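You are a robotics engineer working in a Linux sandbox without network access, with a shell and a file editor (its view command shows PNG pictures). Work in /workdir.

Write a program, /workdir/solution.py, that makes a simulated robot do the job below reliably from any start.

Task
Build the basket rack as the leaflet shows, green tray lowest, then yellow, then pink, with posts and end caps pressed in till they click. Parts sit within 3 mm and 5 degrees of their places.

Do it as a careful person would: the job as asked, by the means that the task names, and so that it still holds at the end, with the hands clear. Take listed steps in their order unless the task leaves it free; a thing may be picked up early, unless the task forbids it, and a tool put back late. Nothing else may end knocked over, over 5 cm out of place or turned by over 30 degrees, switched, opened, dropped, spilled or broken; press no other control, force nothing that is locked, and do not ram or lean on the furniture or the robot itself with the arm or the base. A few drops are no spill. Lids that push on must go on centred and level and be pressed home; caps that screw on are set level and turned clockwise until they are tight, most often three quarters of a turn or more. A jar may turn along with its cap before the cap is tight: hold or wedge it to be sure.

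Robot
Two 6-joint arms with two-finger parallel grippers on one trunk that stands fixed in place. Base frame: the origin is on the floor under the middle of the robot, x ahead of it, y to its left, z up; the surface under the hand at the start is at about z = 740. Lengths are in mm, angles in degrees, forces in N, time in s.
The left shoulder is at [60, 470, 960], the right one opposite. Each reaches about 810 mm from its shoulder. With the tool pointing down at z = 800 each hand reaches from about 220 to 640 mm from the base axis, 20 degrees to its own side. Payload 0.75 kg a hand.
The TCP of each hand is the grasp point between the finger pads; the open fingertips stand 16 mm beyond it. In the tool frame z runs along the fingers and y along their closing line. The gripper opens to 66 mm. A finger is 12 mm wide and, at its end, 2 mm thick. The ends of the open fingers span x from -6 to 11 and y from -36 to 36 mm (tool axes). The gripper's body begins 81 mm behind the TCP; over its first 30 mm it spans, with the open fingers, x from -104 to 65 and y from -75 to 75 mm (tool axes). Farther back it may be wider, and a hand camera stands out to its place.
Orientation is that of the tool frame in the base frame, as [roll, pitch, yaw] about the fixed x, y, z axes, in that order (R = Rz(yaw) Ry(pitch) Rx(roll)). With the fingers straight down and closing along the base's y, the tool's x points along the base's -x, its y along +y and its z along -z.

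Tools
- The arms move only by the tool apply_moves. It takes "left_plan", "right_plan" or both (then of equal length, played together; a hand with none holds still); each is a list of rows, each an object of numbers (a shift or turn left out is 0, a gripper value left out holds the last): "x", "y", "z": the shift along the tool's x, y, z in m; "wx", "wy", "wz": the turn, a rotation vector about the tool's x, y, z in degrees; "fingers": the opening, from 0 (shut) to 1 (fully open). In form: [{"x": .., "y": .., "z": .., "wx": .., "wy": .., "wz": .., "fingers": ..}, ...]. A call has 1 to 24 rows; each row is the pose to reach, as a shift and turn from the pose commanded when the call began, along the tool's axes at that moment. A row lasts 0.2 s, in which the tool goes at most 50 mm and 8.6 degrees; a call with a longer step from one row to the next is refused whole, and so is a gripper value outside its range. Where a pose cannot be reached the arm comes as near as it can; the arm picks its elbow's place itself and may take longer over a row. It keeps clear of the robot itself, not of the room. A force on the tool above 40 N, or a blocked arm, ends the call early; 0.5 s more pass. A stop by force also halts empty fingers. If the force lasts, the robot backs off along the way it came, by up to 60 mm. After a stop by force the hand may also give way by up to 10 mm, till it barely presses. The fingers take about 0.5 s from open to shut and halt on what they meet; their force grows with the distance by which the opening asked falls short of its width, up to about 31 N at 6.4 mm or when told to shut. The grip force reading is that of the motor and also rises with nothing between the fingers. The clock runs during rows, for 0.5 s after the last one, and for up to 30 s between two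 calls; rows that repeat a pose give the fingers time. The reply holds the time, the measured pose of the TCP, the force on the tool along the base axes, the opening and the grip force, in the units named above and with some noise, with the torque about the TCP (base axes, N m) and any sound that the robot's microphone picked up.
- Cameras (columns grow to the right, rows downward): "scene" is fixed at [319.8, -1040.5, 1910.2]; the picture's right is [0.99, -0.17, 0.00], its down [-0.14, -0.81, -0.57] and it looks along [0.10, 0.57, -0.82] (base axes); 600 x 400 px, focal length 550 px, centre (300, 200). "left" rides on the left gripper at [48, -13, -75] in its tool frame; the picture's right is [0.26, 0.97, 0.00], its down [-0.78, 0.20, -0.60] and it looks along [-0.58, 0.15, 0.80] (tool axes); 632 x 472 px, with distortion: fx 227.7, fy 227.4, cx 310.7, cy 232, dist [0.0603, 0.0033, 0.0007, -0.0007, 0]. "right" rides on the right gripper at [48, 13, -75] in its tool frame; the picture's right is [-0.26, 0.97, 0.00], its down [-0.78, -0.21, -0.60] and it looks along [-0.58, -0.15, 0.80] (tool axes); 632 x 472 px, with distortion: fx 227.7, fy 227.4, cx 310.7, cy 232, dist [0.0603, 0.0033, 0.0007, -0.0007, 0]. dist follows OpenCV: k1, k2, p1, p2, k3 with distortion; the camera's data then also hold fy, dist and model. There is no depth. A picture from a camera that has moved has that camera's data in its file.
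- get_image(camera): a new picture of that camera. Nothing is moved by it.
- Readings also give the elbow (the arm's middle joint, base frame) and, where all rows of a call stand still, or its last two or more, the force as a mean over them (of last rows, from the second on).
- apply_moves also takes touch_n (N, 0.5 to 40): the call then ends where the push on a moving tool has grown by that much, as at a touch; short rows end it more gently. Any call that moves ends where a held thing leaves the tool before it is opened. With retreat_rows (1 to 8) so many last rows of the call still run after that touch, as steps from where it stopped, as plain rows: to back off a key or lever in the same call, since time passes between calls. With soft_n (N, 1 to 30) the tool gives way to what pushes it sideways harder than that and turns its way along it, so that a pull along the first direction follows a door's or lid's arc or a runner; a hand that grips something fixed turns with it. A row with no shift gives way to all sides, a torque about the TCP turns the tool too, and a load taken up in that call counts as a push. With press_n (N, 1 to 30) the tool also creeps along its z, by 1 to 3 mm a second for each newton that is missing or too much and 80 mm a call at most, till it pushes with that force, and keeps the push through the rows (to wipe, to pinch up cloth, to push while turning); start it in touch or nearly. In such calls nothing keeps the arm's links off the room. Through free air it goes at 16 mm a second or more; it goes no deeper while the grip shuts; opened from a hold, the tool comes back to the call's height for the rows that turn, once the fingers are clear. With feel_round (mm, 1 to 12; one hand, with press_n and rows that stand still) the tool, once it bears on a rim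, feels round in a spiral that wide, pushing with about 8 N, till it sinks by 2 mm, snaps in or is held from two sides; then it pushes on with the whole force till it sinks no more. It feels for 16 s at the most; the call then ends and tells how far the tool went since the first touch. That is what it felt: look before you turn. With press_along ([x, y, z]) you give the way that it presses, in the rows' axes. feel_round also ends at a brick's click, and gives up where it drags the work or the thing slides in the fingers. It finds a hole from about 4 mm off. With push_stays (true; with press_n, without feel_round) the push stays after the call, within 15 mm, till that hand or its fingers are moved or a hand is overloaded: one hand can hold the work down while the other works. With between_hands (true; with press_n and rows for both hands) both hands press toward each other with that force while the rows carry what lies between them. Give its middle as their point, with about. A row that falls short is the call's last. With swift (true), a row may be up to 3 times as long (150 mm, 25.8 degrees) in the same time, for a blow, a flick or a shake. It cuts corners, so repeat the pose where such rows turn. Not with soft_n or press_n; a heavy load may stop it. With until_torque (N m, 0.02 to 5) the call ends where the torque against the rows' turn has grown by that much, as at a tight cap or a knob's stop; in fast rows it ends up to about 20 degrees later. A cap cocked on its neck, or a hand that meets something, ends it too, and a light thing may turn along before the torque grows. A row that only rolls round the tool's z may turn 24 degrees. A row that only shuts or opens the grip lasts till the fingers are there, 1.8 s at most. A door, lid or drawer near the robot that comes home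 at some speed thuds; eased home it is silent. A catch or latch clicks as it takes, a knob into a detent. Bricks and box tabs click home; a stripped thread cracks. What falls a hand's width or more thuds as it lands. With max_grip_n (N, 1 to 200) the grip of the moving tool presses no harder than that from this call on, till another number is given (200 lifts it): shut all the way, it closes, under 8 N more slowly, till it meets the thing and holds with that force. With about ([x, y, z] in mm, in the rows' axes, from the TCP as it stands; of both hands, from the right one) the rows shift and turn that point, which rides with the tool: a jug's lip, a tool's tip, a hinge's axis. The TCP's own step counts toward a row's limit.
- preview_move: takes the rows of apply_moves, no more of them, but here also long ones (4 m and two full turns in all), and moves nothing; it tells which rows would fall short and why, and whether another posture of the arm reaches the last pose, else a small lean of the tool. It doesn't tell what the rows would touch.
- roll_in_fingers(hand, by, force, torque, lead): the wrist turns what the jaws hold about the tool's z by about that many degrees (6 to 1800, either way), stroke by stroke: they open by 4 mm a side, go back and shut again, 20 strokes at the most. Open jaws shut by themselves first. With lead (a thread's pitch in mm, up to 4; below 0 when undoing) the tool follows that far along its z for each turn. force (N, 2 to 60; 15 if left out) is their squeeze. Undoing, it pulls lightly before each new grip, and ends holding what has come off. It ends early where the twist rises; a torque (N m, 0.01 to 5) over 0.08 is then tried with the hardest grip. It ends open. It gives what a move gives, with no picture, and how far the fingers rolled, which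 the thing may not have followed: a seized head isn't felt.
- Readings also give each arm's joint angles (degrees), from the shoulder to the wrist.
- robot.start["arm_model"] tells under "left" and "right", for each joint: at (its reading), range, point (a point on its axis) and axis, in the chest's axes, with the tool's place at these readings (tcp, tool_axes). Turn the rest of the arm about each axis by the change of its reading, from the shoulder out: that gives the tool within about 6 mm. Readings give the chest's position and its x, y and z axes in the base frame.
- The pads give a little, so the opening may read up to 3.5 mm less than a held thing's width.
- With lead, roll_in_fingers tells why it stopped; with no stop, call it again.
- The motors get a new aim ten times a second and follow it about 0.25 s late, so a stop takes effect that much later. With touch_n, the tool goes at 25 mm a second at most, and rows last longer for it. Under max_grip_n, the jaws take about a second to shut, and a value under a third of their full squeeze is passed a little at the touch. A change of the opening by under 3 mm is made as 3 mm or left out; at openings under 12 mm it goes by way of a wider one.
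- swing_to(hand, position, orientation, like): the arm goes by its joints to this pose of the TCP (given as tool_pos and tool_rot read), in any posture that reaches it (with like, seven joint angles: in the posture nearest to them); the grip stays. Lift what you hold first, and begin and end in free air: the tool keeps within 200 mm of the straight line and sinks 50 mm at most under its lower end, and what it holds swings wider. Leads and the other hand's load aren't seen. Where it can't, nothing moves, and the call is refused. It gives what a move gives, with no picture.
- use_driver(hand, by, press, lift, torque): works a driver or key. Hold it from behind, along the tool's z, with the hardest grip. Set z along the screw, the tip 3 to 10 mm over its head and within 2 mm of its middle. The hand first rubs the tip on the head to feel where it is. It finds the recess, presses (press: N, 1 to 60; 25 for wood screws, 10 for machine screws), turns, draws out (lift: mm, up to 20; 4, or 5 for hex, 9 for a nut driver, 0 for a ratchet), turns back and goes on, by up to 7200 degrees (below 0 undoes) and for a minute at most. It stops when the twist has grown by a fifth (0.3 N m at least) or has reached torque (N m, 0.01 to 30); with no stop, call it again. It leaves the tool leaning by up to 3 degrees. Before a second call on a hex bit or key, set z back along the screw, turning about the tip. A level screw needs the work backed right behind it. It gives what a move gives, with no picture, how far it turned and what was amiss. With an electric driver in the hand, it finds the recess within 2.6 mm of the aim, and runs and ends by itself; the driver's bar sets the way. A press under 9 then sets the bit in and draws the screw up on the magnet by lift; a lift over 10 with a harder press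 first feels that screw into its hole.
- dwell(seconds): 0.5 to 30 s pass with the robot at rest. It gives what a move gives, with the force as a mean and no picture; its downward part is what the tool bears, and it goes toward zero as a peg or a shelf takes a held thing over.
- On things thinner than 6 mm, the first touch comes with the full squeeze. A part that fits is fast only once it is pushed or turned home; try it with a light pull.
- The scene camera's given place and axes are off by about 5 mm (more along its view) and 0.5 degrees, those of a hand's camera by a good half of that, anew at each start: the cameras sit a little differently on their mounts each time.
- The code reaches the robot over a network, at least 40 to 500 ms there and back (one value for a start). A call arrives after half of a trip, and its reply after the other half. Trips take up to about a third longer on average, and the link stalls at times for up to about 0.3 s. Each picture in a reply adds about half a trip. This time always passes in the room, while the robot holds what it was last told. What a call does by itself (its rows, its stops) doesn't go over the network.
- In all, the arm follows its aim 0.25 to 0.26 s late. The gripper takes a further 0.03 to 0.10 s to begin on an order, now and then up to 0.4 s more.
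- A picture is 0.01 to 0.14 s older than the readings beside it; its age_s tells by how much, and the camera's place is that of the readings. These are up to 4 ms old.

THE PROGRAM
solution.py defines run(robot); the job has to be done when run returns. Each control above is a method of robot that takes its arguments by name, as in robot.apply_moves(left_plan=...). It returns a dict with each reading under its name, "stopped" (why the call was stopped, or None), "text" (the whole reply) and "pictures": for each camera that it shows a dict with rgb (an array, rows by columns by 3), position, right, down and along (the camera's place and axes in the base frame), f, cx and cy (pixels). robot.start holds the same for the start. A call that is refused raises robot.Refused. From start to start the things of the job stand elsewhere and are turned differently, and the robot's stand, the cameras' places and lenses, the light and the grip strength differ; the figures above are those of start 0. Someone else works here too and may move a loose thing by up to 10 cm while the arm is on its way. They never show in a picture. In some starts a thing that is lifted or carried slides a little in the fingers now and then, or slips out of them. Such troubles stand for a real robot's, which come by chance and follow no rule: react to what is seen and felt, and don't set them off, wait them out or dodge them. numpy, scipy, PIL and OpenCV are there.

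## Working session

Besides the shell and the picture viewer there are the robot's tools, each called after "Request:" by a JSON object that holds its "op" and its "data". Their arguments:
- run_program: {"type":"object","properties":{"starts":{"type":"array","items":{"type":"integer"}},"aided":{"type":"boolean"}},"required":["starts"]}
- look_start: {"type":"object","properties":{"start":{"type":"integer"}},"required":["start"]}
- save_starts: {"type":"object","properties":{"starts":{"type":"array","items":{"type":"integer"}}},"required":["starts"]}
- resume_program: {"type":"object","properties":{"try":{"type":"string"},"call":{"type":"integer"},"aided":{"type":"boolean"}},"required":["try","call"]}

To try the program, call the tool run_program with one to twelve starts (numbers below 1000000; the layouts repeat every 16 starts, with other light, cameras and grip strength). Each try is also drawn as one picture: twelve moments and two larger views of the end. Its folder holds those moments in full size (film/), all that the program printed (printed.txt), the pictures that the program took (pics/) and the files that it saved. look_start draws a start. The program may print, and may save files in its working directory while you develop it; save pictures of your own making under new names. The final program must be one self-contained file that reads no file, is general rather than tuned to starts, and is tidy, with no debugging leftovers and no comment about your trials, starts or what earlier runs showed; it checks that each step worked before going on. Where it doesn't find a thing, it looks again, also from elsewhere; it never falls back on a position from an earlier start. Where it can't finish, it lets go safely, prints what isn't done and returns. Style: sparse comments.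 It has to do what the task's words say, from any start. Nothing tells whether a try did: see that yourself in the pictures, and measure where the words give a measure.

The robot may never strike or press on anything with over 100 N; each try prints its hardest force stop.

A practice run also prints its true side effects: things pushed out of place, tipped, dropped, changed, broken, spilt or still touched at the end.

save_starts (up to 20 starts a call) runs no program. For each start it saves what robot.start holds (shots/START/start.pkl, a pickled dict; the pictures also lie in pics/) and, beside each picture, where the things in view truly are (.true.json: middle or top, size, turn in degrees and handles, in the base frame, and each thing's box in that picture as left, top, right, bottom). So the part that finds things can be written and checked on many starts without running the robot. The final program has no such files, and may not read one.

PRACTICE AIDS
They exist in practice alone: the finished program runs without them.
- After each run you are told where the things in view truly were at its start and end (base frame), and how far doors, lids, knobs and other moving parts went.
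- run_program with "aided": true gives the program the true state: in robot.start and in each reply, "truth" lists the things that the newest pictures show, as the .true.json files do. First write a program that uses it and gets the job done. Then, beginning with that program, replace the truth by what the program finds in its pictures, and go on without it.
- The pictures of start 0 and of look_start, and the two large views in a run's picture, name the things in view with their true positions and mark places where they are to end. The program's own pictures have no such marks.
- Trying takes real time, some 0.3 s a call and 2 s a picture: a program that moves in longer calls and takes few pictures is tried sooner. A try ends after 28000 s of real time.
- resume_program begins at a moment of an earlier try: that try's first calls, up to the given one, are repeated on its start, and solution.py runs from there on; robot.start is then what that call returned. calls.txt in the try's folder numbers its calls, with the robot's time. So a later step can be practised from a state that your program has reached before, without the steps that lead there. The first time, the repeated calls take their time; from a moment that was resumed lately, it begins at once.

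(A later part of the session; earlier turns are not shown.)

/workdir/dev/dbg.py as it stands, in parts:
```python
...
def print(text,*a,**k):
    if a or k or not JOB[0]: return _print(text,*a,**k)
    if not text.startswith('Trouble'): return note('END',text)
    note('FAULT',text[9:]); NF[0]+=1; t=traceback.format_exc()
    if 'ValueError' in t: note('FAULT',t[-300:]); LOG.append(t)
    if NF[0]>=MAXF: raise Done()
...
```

```bash
cd /workdir; cp solution.py dev/good_033.py; cat dev/sum.sh; for s in 23 25 26; do echo "--- $s"; grep -n -B14 -A8 FAULT runs/033_start$s/notes.txt | cut -c1-150 | cut -d- -f2- ; done | head -120
```

```text
#!/bin/bash
# sum.sh RUN : short digest of notes
for d in /workdir/runs/$1*; do echo "# $(basename $d)"; grep -E "==|FAULT|END|TEXT|stands|touch|poor" $d/notes.txt | grep -v "heard: snap" | sed -E "s/\{'lean': ([0-9]+), 'flip': ([0-9]), 'along': ([0-9.]+).*\}/L\1 f\2 a\3/; s/\.[0-9]+//g" | cut -c1-${2:-90}; done
--- 23
184/49 held [0.1 -0. -0.2] 0.5 0.89 0.93
184/49 grid g 76 15 14 1.9
184/49 ring [-0.2 -0.5 0.] 0.88 46
186/50 held [-0. -0. 0.1] 0.1 0.92 0.97
186/50 grid g 77 13 17 0.2
186/50 ring [-0.2 -0.4 0.] 0.87 37
187/50 at [0.3 0.2 5.]
188/50 in [-0.8 0. -5.8] [0.6 -0.1 2.]
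191/50 TEXT heard: snap
192/50 press 16 [0.3 -0.4 -1.5] [-0.3 -0.9 17.6]
195/50 == tray yellow left [134.7 -0. 44.2] [559.9 -17.9 882.3]
197/51 grid g 138 36 0 2.2
199/52 grid y 85 27 2 0.2
201/53 grid y 115 10 20 58.4
91:201/53 FAULT the yellow tray is not where it was
210/56 rescan [570. 283. 783.5] 3
210/56 tray yellow [627.2 270.5 740.1] [0. -0.1 86.8]
210/56 parts 4 4
210/56 == tray yellow left [134.7 -0. 44.2] [559. -19.8 882.3]
213/57 grid g 137 36 0 0.2
215/58 grid y 85 27 2 0.7
218/59 grid y 79 19 3 0.5
221/59 rim 8.9 [1.2 0.1 -0.5]
-
478/127 grid p 66 19 4 0.4
478/127 ring [0.2 -0.2 0.2] 0.87 51
480/127 at [0.8 -1.9 5.2]
481/127 in [4.1 -3.4 3.5] [3. -0.9 7.7]
484/128 held [-0.2 0.1 0.9] 1.0 0.72 0.74
484/128 grid p 69 21 3 0.5
484/128 ring [0.3 -0.2 0.2] 0.9 41
487/128 at [-2. -3.6 3.4]
488/128 in [1.1 -3.8 3.] [-1.9 0. 7.2]
491/129 held [-0.6 0.4 1.6] 0.9 0.64 0.66
491/129 grid p 67 19 3 0.3
491/129 ring [0.3 -0.2 0.2] 0.87 60
492/129 at [0.6 1.7 5.8]
493/129 in [3.5 -0.1 2.6] [2.4 -1.4 7.7]
325:494/129 FAULT the part does not enter the socket
497/130 held [-0.7 0.5 2.4] 0.7 0.67 0.7
499/131 held [-0.5 0.5 1.3] 0.7 0.71 0.74
501/132 held [-0.5 0.6 0.6] 1.8 0.83 0.9
501/132 rescan [560.5 -21.9 1004.5] 3
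501/132 tray pink [562.4 -22.4 960.5] [0. 0. 89.6]
501/132 socket 0 0.36 0.0
501/132 socket 1 0.15 0.0
501/132 parts 0 3
--- 25
152/40 grid green None
152/40 ring [0. 0. 0.] 0.0 0
153/40 at [1.8 -1.9 4.4]
154/40 in [3.4 -0.4 4.4] [-5.2 -1.3 6.4]
157/41 held [-0.1 0. -0.7] 0.5 0.93 0.94
157/41 grid green None
157/41 ring [0. 0. 0.] 0.0 0
158/41 at [-0.8 -2. 4.4]
159/41 in [1. -0.2 4.3] [-3.7 -1.2 6.4]
162/42 held [0.2 -0.3 0.2] 0.4 0.85 0.94
162/42 grid green None
162/42 ring [0. 0. 0.] 0.0 0
164/42 at [1.7 1.8 4.5]
165/42 in [3.7 3.1 3.9] [-4.9 -2.4 7.5]
87:166/42 FAULT the part does not enter the socket
169/43 held [0.2 0.4 -2.6] 1.5 0.88 0.65
171/44 held [0.4 -0. -0.1] 0.4 0.74 0.88
173/45 held [0.1 0.1 -0.3] 0.4 0.94 0.82
173/45 rescan [564.9 -19.3 784.1] 3
173/45 tray green [569.4 -19. 740.2] [0. 0. 93.9]
173/45 parts 7 4
175/46 held [0.3 -0.3 0.6] 0.7 0.92 0.94
175/46 grid g 119 19 0 0.3
--- 26
204/51 TEXT heard: snap
205/51 press 12 [-0.7 -0.3 -3.9] [1.5 -0.5 15.2]
208/51 == tray yellow left [134.7 -0. 44.2] [560.3 -21.9 882.3]
210/52 grid g 133 38 2 1.6
212/53 grid y 93 26 1 0.9
214/54 grid y 87 21 4 0.3
218/54 rim 8.7 [-0.6 -0.1 0.2]
220/55 grid y 74 17 4 1.4
220/55 carried [-0.8 -0.6 0.4]
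220/55 haul 0.0
222/56 grid yellow None
222/56 grid yellow None
222/56 grid yellow None
222/56 grid y 38 0 36 60.0
105:222/56 FAULT the tray is not in the hand
222/56 haul 0.0
235/59 rescan [571.9 285. 796.4] 3
235/59 tray yellow [567.8 280.1 740.1] [0.1 -0.1 88.]
235/59 parts 4 4
235/59 == tray yellow left [134.7 -0. 44.2] [559.5 -22.9 882.3]
238/60 grid g 135 44 1 0.2
240/61 grid y 92 24 5 0.5
243/62 grid y 86 21 5 0.1
```

View /workdir/runs/033_start26/film.png

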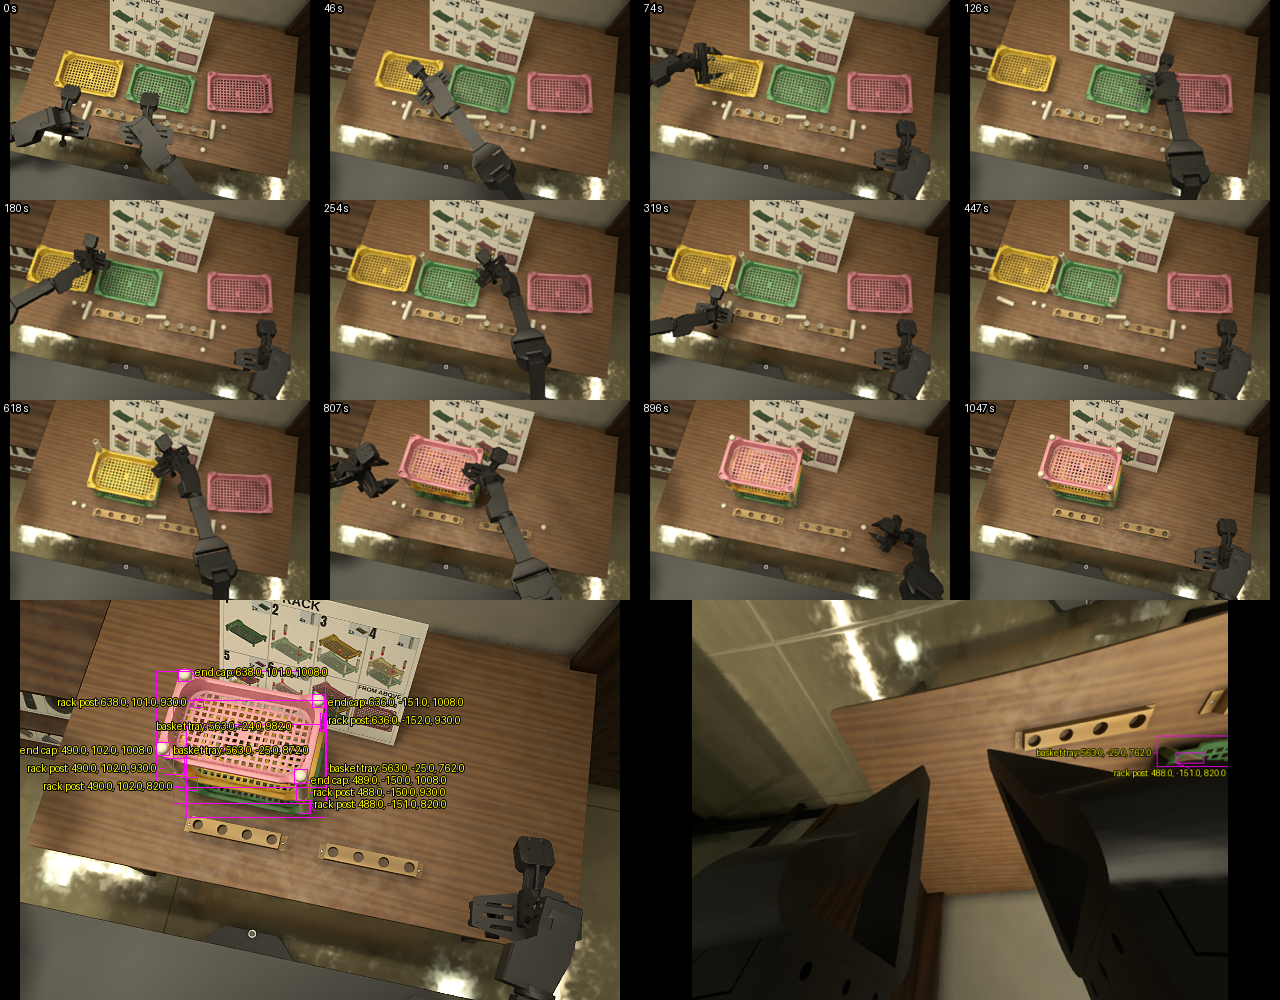

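```bash
cd /workdir; cat dev/pv.py; python3 dev/pv.py 033_start26 55 56 57 58; cp v/a.png v/b.png; python3 dev/pv.py 033_start25 33 34 35 40; sed -n 28,62p runs/033_start25/notes.txt | cut -c1-170; echo; sed -n 84,125p runs/033_start25/notes.txt | cut -c1-150
```

```text
import sys,glob,pickle,numpy as np,cv2
# pv.py RUN i j k ... : montage of program pictures (1-based view numbers as in notes.txt); env CROP=x0,y0,x1,y1 K=zoom
import os
D=pickle.load(open(glob.glob(f'/workdir/runs/{sys.argv[1]}*/log.pkl')[0],'rb'))[1]
ims=[]
for i in sys.argv[2:]:
    im=cv2.imdecode(D[int(i)-1 if int(i)>0 else int(i)]['rgb'],1)[...,::-1]; im=np.clip(im*1.25,0,255).astype(np.uint8)
    if 'CROP' in os.environ:
        x0,y0,x1,y1=map(int,os.environ['CROP'].split(',')); k=float(os.environ.get('K',2)); im=cv2.resize(im[y0:y1,x0:x1],None,fx=k,fy=k,interpolation=cv2.INTER_CUBIC)
    im=np.ascontiguousarray(im); cv2.putText(im,i,(8,22),0,.7,(0,0,255),2); ims.append(im)
n=2 if len(ims)<=4 else 3
while len(ims)%n and len(ims)>n: ims.append(ims[0]*0)
M=np.vstack([np.hstack(ims[i:i+n]) for i in range(0,len(ims),n)])
if M.shape[1]>1500: M=cv2.resize(M,None,fx=1500/M.shape[1],fy=1500/M.shape[1],interpolation=cv2.INTER_AREA)
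cv2.imwrite('/workdir/v/a.png',M)
92/30 held [0. -0. 0.2] 0.1 0.87 0.97
92/30 grid g 90 30 0 0.4
92/30 ring [-0.2 0.3 0.] 0.97 31
93/30 at [-1. 0.1 2.9]
94/30 in [0.8 -0.3 -5.1] [1.2 -0.5 1.6]
95/30 TEXT heard: snap
96/30 press 8 [0. -0.2 -1.8] [0. 0.3 12.4]
99/30 == fetch right post [419. -128.4 753.8] [0.9 0.5 0.1] {'lean': 90, 'flip': 0, 'along': 70, 'deep': 6.5, 'w': 26, 'aside': 0} 0
102/31 part [0.4 0. 0.1] 0.91
104/32 part [-0.1 0.2 -0.4] 0.83
111/32 grip [1.5 -0. 0.2] 19.8 -0.5
114/33 held [0.4 1.7 -1.2] 1.8 0.9 0.94
114/33 grid g 124 20 0 0.4
118/34 held [0.2 -1.2 2.9] 1.4 0.85 0.94
118/34 grid green None
118/34 ring [0. 0. 0.] 0.0 0
120/35 held [-0.3 0.6 -1.6] 1.6 0.86 0.94
120/35 grid green None
120/35 ring [0. 0. 0.] 0.0 0
123/35 at [0.7 0.6 6.1]
124/35 in [1.6 0.2 -2.4] [-4.5 -2.6 4.4]
125/35 rub [2.7 1.5 -2.6] [-0.5 -0.3 4.1]
128/36 held [-0.3 0. -0.9] 0.9 0.89 0.94
128/36 grid green None
128/36 ring [0. 0. 0.] 0.0 0
129/36 at [0.3 0.4 2.7]
130/36 in [0.5 0.7 -2.1] [-4.9 -1.5 3.8]
131/36 rub [1.5 1.2 -2.4] [0.1 0.8 4.9]
134/37 held [-0.3 0.1 -0.6] 0.7 0.9 0.94
134/37 grid green None
134/37 ring [0. 0. 0.] 0.0 0
136/37 at [1.6 0.2 3.1]
137/37 in [3.3 1.4 -1.7] [-4.7 -2.2 3.1]
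138/37 rub [4.7 1.4 -2.1] [-0.6 0. 7.2]
141/38 held [-0.1 0.1 -0.6] 0.5 0.91 0.94

162/42 ring [0. 0. 0.] 0.0 0
164/42 at [1.7 1.8 4.5]
165/42 in [3.7 3.1 3.9] [-4.9 -2.4 7.5]
166/42 FAULT the part does not enter the socket
169/43 held [0.2 0.4 -2.6] 1.5 0.88 0.65
171/44 held [0.4 -0. -0.1] 0.4 0.74 0.88
173/45 held [0.1 0.1 -0.3] 0.4 0.94 0.82
173/45 rescan [564.9 -19.3 784.1] 3
173/45 tray green [569.4 -19. 740.2] [0. 0. 93.9]
173/45 parts 7 4
175/46 held [0.3 -0.3 0.6] 0.7 0.92 0.94
175/46 grid g 119 19 0 0.3
180/47 held [0.1 -0. 0.2] 0.1 0.88 0.94
180/47 grid green None
180/47 ring [0. 0. 0.] 0.0 0
182/48 held [0.1 -0. -0.1] 0.0 0.91 0.94
182/48 grid green None
182/48 ring [0. 0. 0.] 0.0 0
183/48 at [-0.4 0.3 3.4]
184/48 in [0.1 0.3 -3.1] [-3.9 -1.8 4.9]
187/48 TEXT heard: snap
188/48 press 16 [1.3 0.7 -1.7] [-0.9 -1.8 20.1]
191/48 == fetch left post [410.2 -37.4 787.3] [-0. -0. 1.] {'lean': 35, 'flip': 0, 'along': 68, 'deep': 0, 'w': 34, 'aside': 0} 3
195/49 part [0.8 -0.2 -0.5] 0.96
197/50 part [0.1 -0.2 -0.1] 0.9
200/50 grip [0. 0.2 -0.] 19.5 20
202/51 held [0.9 -0. 0.] 1.1 0.95 0.87
206/52 held [0.1 0.1 0.8] 0.5 0.92 0.96
206/52 grid g 113 25 0 0.9
206/52 ring [-0.4 0.1 0.] 0.96 38
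208/53 held [-0. -0. -0.] 0.3 0.84 0.96
208/53 grid g 118 26 3 0.4
208/53 ring [-0.3 -0. 0.] 0.7 24
209/53 at [-0.7 -0.6 4.]
210/53 in [0.4 0.6 -0.8] [-2.2 2.3 6.9]
211/53 rub [5.4 0. -1.9] [1.2 -1.4 7.3]
214/54 held [4.5 0.3 -4.] 4.1 0.88 0.87
214/54 grid g 114 26 0 0.3
214/54 ring [-0.3 -0. -0.] 0.49 21
215/54 at [-0.4 -0.5 4.1]
216/54 in [0.2 0.5 -5.5] [0.7 -0.6 0.8]
219/54 TEXT heard: snap
```

View /workdir/v/b.png

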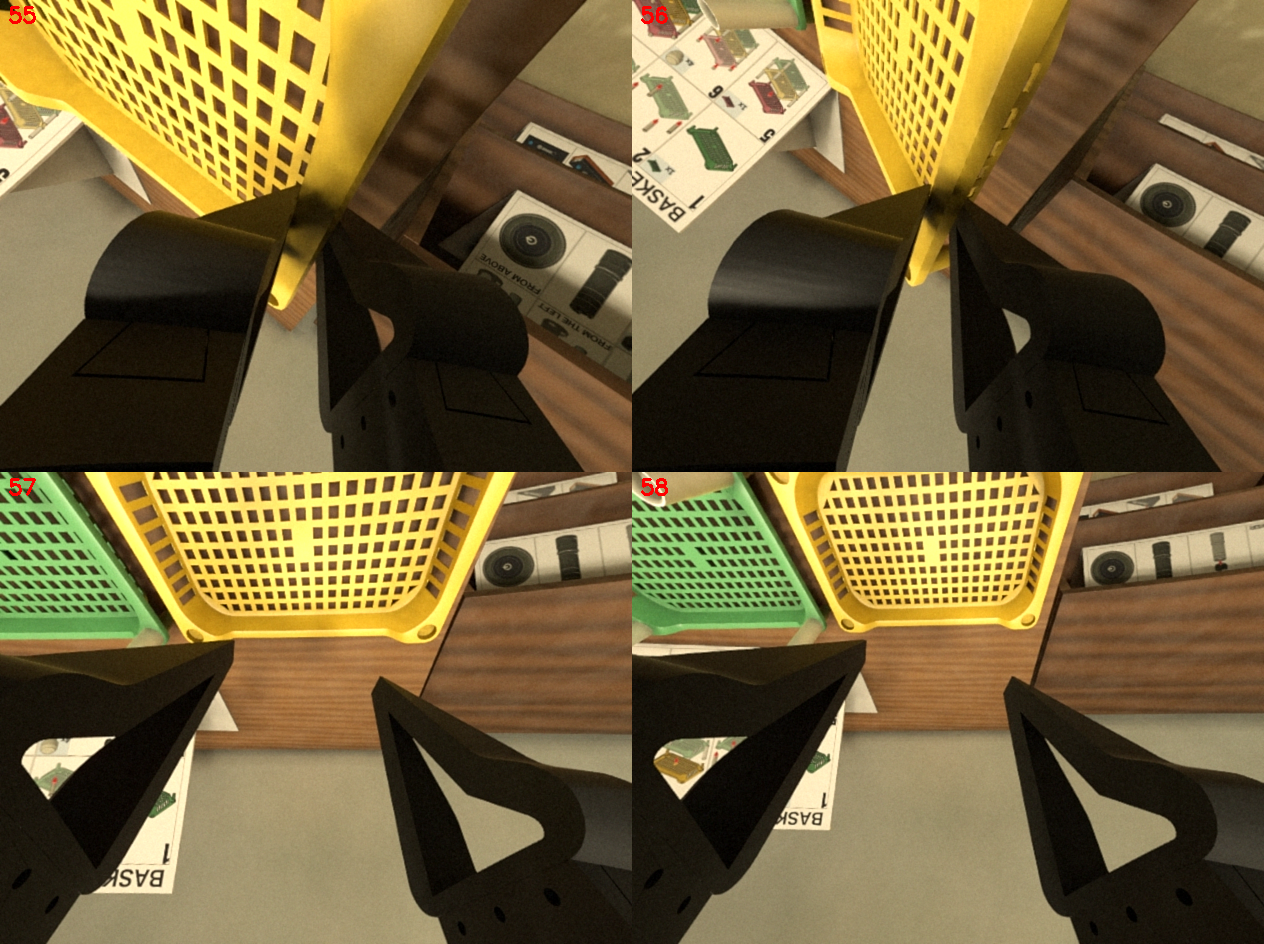

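View /workdir/v/a.png

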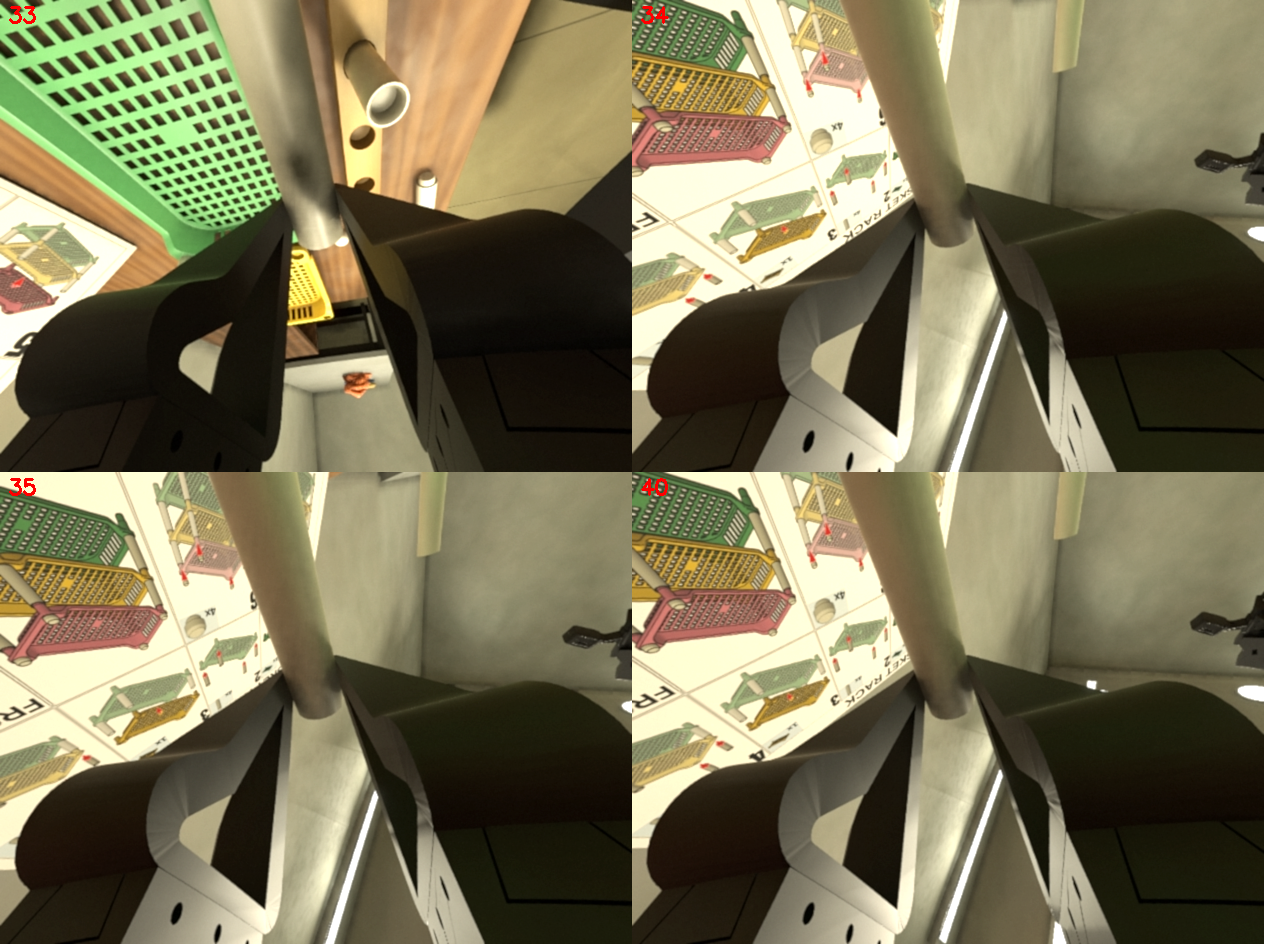

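```bash
cd /workdir; awk '/== fetch/{buf=""} {buf=buf"\n"$0} /FAULT the part does not/{print buf; c=22} c&&c--{print}' runs/033_start23/notes.txt | grep -v "grid" | cut -c1-150; cat dev/s1.py
```

```text
427/117 == fetch left cap [442.8 140.6 751.3] [-0. 0. 1.] {'lean': 55, 'flip': 0, 'along': 8.75, 'deep': 1, 'w': 34, 'aside': 0} 2
430/118 part [-0.4 2.3 -0.2] 0.76
432/119 part [-0.1 -0.2 -0.1] 0.77
436/119 grip [0.4 0.9 -0.8] 20.4 7.7
439/120 held [-1.7 -0.6 0.7] 2.0 0.73 0.83
443/121 held [-0.4 0.1 0.9] 1.1 0.87 0.91
443/121 ring [0.1 -0.3 0.] 0.98 60
445/122 held poor 0.54 0.56
445/122 held [1.3 -1. -3.3] 1.6 0.67 0.69
445/122 ring [0.4 -0.5 0.] 0.98 44
446/122 at [0. 0.6 2.5]
447/122 in [2.3 -0.8 2.2] [3.4 -1.3 6.9]
448/122 rub [1.3 -0.4 2.] [-2.9 1.5 6.7]
451/123 held [0. -0.4 -0.4] 0.7 0.74 0.77
451/123 ring [0.4 -0.5 0.] 0.98 44
453/123 at [-0.2 0.7 2.6]
454/123 in [1.4 -1.8 2.] [2. -0.8 5.8]
455/123 rub [1.2 -2.4 2.] [-1. 1.2 9.2]
458/124 held [0.3 -0.3 -1.] 0.4 0.7 0.73
458/124 ring [0.4 -0.3 0.1] 0.91 44
459/124 at [3. 0.2 2.6]
460/124 in [3.3 -0.7 2.3] [4.8 -2.4 4.]
461/124 rub [2.3 -0.6 2.3] [-0.6 -0.1 5.1]
464/125 held [-0.2 0.1 0.3] 0.5 0.72 0.75
464/125 ring [0.4 -0.2 0.1] 0.9 60
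466/125 at [-2.5 0. 2.3]
467/125 in [-1.6 -1. 2.3] [1.7 0.1 3.7]
468/125 rub [-1.7 -1. 2.1] [-1. -0.2 7.]
471/126 held [0.3 -0.2 -1.] 0.4 0.62 0.63
471/126 ring [0.3 -0.3 0.1] 0.94 47
474/126 at [-1.2 1.3 2.9]
475/126 in [-0.6 0.5 2.7] [3.9 -1.8 4.8]
478/127 held poor 0.58 0.59
478/127 held [1. -0.7 -2.6] 1.3 0.68 0.7
478/127 ring [0.2 -0.2 0.2] 0.87 51
480/127 at [0.8 -1.9 5.2]
481/127 in [4.1 -3.4 3.5] [3. -0.9 7.7]
484/128 held [-0.2 0.1 0.9] 1.0 0.72 0.74
484/128 ring [0.3 -0.2 0.2] 0.9 41
487/128 at [-2. -3.6 3.4]
488/128 in [1.1 -3.8 3.] [-1.9 0. 7.2]
491/129 held [-0.6 0.4 1.6] 0.9 0.64 0.66
491/129 ring [0.3 -0.2 0.2] 0.87 60
492/129 at [0.6 1.7 5.8]
493/129 in [3.5 -0.1 2.6] [2.4 -1.4 7.7]
494/129 FAULT the part does not enter the socket
494/129 FAULT the part does not enter the socket
497/130 held [-0.7 0.5 2.4] 0.7 0.67 0.7
499/131 held [-0.5 0.5 1.3] 0.7 0.71 0.74
501/132 held [-0.5 0.6 0.6] 1.8 0.83 0.9
501/132 rescan [560.5 -21.9 1004.5] 3
501/132 tray pink [562.4 -22.4 960.5] [0. 0. 89.6]
501/132 socket 0 0.36 0.0
501/132 socket 1 0.15 0.0
501/132 parts 0 3
503/133 held [-0.5 0.2 1.8] 0.7 0.79 0.84
507/134 held [-0.2 0. -0.] 0.9 0.86 0.92
507/134 ring [-0. 0.6 0.] 0.92 60
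509/135 held [0.5 -0.4 -0.7] 0.7 0.72 0.76
509/135 ring [0.2 0.2 0.1] 0.81 41
511/135 at [-0.4 0.4 3.]
512/135 in [0.5 -0.7 0.8] [3.9 -1.8 1.5]
513/135 rub [-0.7 0.7 0.2] [0.9 -1. 3.4]
516/136 held [-0. -0.3 -0.2] 0.8 0.68 0.71
import glob,re,sys,numpy as np
rows=[]
for d in sorted(sum([glob.glob(f'runs/{r}_*') for r in sys.argv[1:]],[])):
    kind=None;n=0
    for l in open(d+'/notes.txt'):
        if '== fetch' in l: kind=l.split()[4]; n=0
        if re.match(r'\S+ in \[',l):
            v=[np.array(t.split(),float) for t in re.findall(r'\[([^\]]*)\]',l)]; rows.append((kind=='cap',n,*v[0],*v[1],*v[2])); n+=1
A=np.array(rows); ok=A[:,7]<-2.8
for c in (0,1):
    k=A[:,0]==c; print('cap' if c else 'post',[(int(n),int((k&(A[:,1]==n)).sum()),int((k&ok&(A[:,1]==n)).sum())) for n in range(8)])
    f=k&~ok&(A[:,1]<2); print(' failed: lateral',np.sort(np.hypot(A[f,5],A[f,6])).round(1),'z',np.sort(A[f,7]).round(1),'Fz',np.sort(A[f,10]).round(0))
    f=k&ok&(A[:,1]<2); print(' ok: lateral',np.percentile(np.hypot(A[f,5],A[f,6]),[50,90]).round(1),'z',np.percentile(A[f,7],[10,50,90]),'Fz',np.percentile(A[f,10],[10,50,90]))
```

```bash
cd /workdir; for s in 23 24 25 26 27; do awk '/== (fetch|relay)/{printf " | %s%s", substr($4,1,1), substr($5,1,1); n=0} / in /{printf "."} / rub /{printf "r"} /touch/{printf "T"} /FAULT/{printf "F"}' runs/033_start$s/notes.txt; echo; done
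```

```text
 | rp | lp. | rp. | lp. | rp.F | lp.r. | rp.r. | rp. | rp. | lc.r.r.r.r....F.r.r.r.r | rc.r. | lc. | rc.
 | rp. | lp. | lp.r. | rp. | lp. | rp. | rp. | rp. | rc.r | lc.r | lc. | rc.
 | lp. | rp.r.r.r.....F. | lp.r. | rp. | lp | lp. | rp. | rp. | rp. | lc. | rc. | lc. | rc.r
 | lp.r. | rp. | lp. | lp | rp..F | lp.r. | rp. | rp. | rp. | lc. | rc. | lc. | rc.
 | rp. | lp. | rp | lp.r.r. | rp. | lp. | rp. | rp. | rp. | lc. | rc. | lc. | rc.
```

```bash
cd /workdir; CROP=200,90,420,270 K=2.8 python3 dev/pv.py 033_start23 121 122 134 135; awk '/FAULT the part does not/{c=60} c&&c--{print}' runs/033_start23/notes.txt | grep -v grid | sed -n 15,45p | cut -c1-100
```

```text
511/135 at [-0.4 0.4 3.]
512/135 in [0.5 -0.7 0.8] [3.9 -1.8 1.5]
513/135 rub [-0.7 0.7 0.2] [0.9 -1. 3.4]
516/136 held [-0. -0.3 -0.2] 0.8 0.68 0.71
516/136 ring [0.5 0.6 0.1] 0.98 43
517/136 at [0.4 -0.3 3.8]
518/136 in [2.1 -0.4 0.7] [0.3 0.6 3.2]
519/136 rub [2.2 -1.2 0.7] [2.2 -2.1 8.]
522/137 held [-0.1 0. 0.] 0.4 0.7 0.73
522/137 ring [0.4 0.4 0.1] 0.98 46
524/137 at [2.4 0.6 3.4]
525/137 in [2.7 -0.1 0.8] [6.7 -5.1 2.9]
526/137 rub [0. 1. 0.7] [-3.6 2.6 -1.5]
529/138 held [-0.8 1. 1.3] 2.2 0.67 0.72
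529/138 ring [-0. 1.1 0.] 0.98 52
531/138 at [-2.4 0.1 2.9]
532/138 in [-2. -0.4 -2.2] [3.9 -2.3 1.7]
533/138 rub [-2.9 -0. -5.4] [-3.1 0.9 1.8]
536/138 TEXT heard: snap
537/138 press 16 [0.5 0.1 -1.1] [0.4 -0.7 19.4]
540/138 == fetch right cap [422.1 -607.7 750.8] [-0. 0. 1.] {'lean': 45, 'flip': 0, 'along': 8.75, '
543/139 part [-0. -0. 0.2] 0.67
545/140 part [-0.1 -0. -0.1] 0.73
549/140 grip [-0. -0.9 -0.2] 20.4 20
552/141 held [-1.1 0.6 0.1] 0.9 0.92 0.9
556/142 held [-0.3 -0.4 0.4] 1.2 0.92 0.9
556/142 ring [-0.1 -0.1 0.1] 0.9 60
558/143 held [0.3 -0.2 -0.5] 0.7 0.8 0.84
558/143 ring [0. -0.4 0.1] 0.97 38
560/143 at [0.3 0.6 4.9]
561/143 in [1.5 2.2 0.7] [1.7 1.6 7.6]
```

View /workdir/v/a.png

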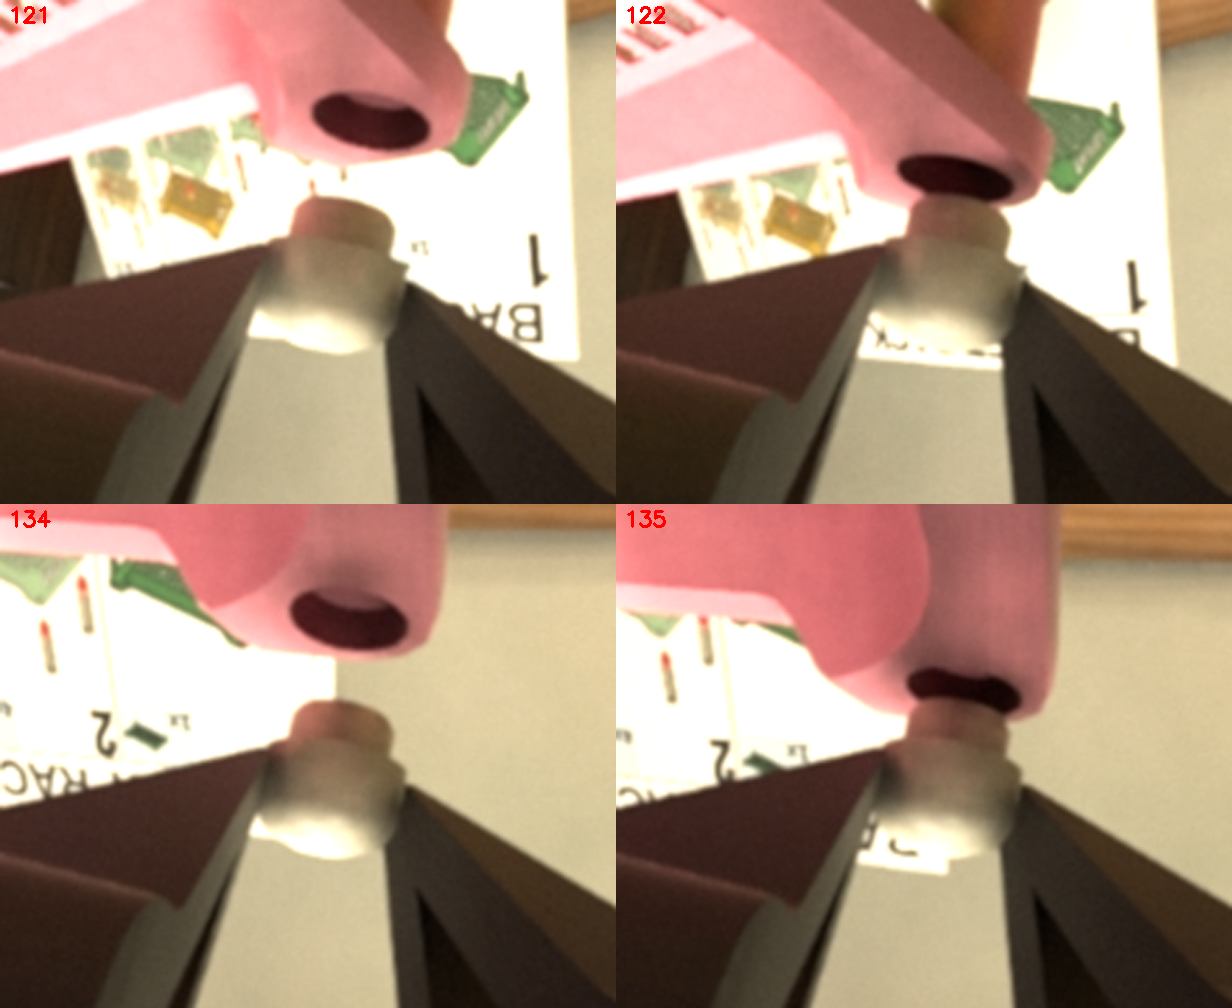

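```bash
cd /workdir; cat > dev/s2.py <<'Q'
import glob,re,sys,numpy as np
np.set_printoptions(precision=1,suppress=True,linewidth=200)
vec=lambda l:[np.array(t.split(),float) for t in re.findall(r'\[([^\]]*)\]',l)]
for d in sorted(sum([glob.glob(f'runs/{r}_*') for r in sys.argv[1:]],[])):
    out=None
    for l in open(d+'/notes.txt'):
        w=l.split()
        if '==' in l or 'END' in l:
            if out: print(out[:230])
            out=None
            if '== fetch' in l and w[4]=='cap':
                out=f"{d[5:8]}/{d[14:]} {w[3][0]}{re.search('lean.: ([0-9]+)',l)[1]} k{w[-1]}:"; los=np.array([-48,13 if w[3]=='left' else -13,80.]); los/=np.linalg.norm(los); tot=0
        elif out and w[1]=='held' and w[2]!='poor':
            tot+=vec(l)[0]@los; out+=f" {tot:.1f}({w[-2][1:]})"
        elif out and w[1] in ('in','rub'):
            v=vec(l)[-2]
            out+=f" IN{v[:2]}" if v[2]<-2.8 else ' x'*(w[1]=='in')
Q
python3 dev/s2.py 033 030
```

```text
030/12 l55 k2: -0.3(.79) -1.0(.86) -1.5(.78) x -2.1(.73) x -1.5(.77) x -0.9(.84) IN[-2.4 -0.1]
030/12 r45 k0: 1.0(.88) -0.3(.82) -0.1(.76) x 1.1(.77) IN[ 0.7 -1.5]
030/12 l45 k3: 0.3(.91) -0.5(.87) -0.9(.87) IN[ 0.  -0.2]
030/12 r45 k1: 0.7(.87) 0.9(.83) 0.6(.88) IN[ 1.6 -0.2]
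030/13 r55 k0: 0.7(.85) 0.8(.91) 0.7(.8) IN[1.3 0.9]
030/13 l55 k2: 0.3(.72) 1.3(.92) 0.6(.72) x 0.2(.72) x -1.0(.81) x -1.5(.74) x -0.4(.76) IN[-1.4  0.7]
030/13 l45 k3: 0.2(.77) 1.1(.76) 1.0(.78) IN[ 0.1 -0.2]
030/13 r45 k1: 2.2(.9) 2.4(.87) 1.8(.89) IN[0.1 0.1]
030/14 l55 k1: 1.2(.85) 1.6(.87) 1.7(.82) IN[-0.2 -0.4]
030/14 r45 k3: 0.4(.88) 0.3(.78) -0.7(.79) IN[-0.2  0.8]
030/14 l45 k0: 0.3(.98) 0.8(.94) 0.4(.91) IN[ 0.1 -0.2]
030/14 r45 k2: 0.6(.88) 0.6(.81) 0.0(.86) IN[ 0.9 -0.3]
030/15 r45 k0: 0.9(.86) 0.9(.95) 1.7(.66) x 1.1(.62) IN[0.2 0.7]
030/15 l55 k2: 1.3(.71) 1.9(.89) 1.9(.63) x 3.1(.77) x 3.1(.78) x 3.2(.69) IN[-1.1 -0.4]
030/15 l45 k3: 0.9(.93) 1.0(.85) 1.0(.84) IN[-0.1 -0.4]
030/15 r45 k1: 0.2(.84) -0.2(.79) 0.4(.7) x 1.1(.73) x 2.0(.79) IN[ 3.4 -0.8]
030/16 l55 k2: -0.4(.86) -0.6(.86) -0.9(.81) x -0.5(.79) x -0.4(.82) x -0.4(.89) IN[-2.2  0.2]
030/16 r45 k0: 0.8(.81) 1.3(.93) 0.9(.75) IN[0.9 1.1]
030/16 l45 k3: 0.0(.85) 0.1(.93) -0.5(.84) IN[ 1.1 -0.4]
030/16 r45 k1: 0.5(.86) 0.3(.84) -0.3(.89) IN[0.2 0.1]
033/23 l55 k2: 1.4(.73) 2.4(.87) -1.2(.67) x -1.6(.74) x -2.7(.7) x -2.3(.72) x -3.3(.62) x -6.2(.68) x -5.3(.72) x -3.6(.64) x -1.1(.67) 0.3(.71) 1.2(.83) 3.0(.79) 3.1(.86) 2.2(.72) x 2.0(.68) x 2.0(.7) x 3.7(.67) x IN[-2.9 -0. ]
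033/23 r45 k0: 0.6(.92) 1.1(.92) 0.6(.8) x 0.1(.88) IN[0.6 1. ]
033/23 l45 k3: -0.9(.93) -1.4(.82) -2.7(.76) IN[ 0.4 -0.9]
033/23 r45 k1: 1.3(.85) 1.5(.89) 0.8(.85) IN[ 0.3 -0.3]
033/24 r45 k0: 1.0(.82) 0.4(.8) 1.2(.87) x IN[-0.4  0.7]
033/24 l45 k2: 0.5(.9) 0.6(.91) 0.6(.91) x IN[-2.   2.7]
033/24 l45 k3: -0.1(.88) -0.2(.92) -0.4(.92) IN[0.6 0.1]
033/24 r45 k1: 1.4(.9) 1.8(.89) 1.9(.9) IN[1.2 0.2]
033/25 l45 k2: 1.4(.92) 1.7(.85) 1.3(.8) IN[ 0.3 -0.1]
033/25 r45 k0: -1.1(.62) -0.4(.84) -0.6(.82) IN[0.4 0.5]
033/25 l45 k3: 1.8(.93) 1.9(.84) 1.6(.88) IN[ 0.3 -0.7]
033/25 r45 k1: 0.2(.9) 0.4(.86) 0.1(.78) x IN[ 1. -0.]
033/26 l45 k2: 2.1(.9) 2.8(.9) 2.6(.89) IN[-0.5 -0.3]
033/26 r45 k0: 0.1(.92) 0.6(.79) -0.0(.81) IN[1.6 1.2]
033/26 l45 k3: 1.0(.98) 1.4(.88) 1.1(.88) IN[ 1.  -0.4]
033/26 r45 k1: -0.1(.8) -0.5(.86) -1.4(.7) IN[1.7 0.4]
033/27 l45 k2: 1.0(.91) 1.2(.93) 1.5(.91) IN[-0.9  0. ]
033/27 r45 k0: -0.7(.82) -0.8(.91) -0.6(.88) IN[-0.6  0. ]
033/27 l45 k3: 0.9(.92) 1.1(.91) 0.5(.88) IN[ 0.4 -0.1]
033/27 r45 k1: 1.3(.86) 1.3(.92) 1.0(.94) IN[0.5 0.5]
```

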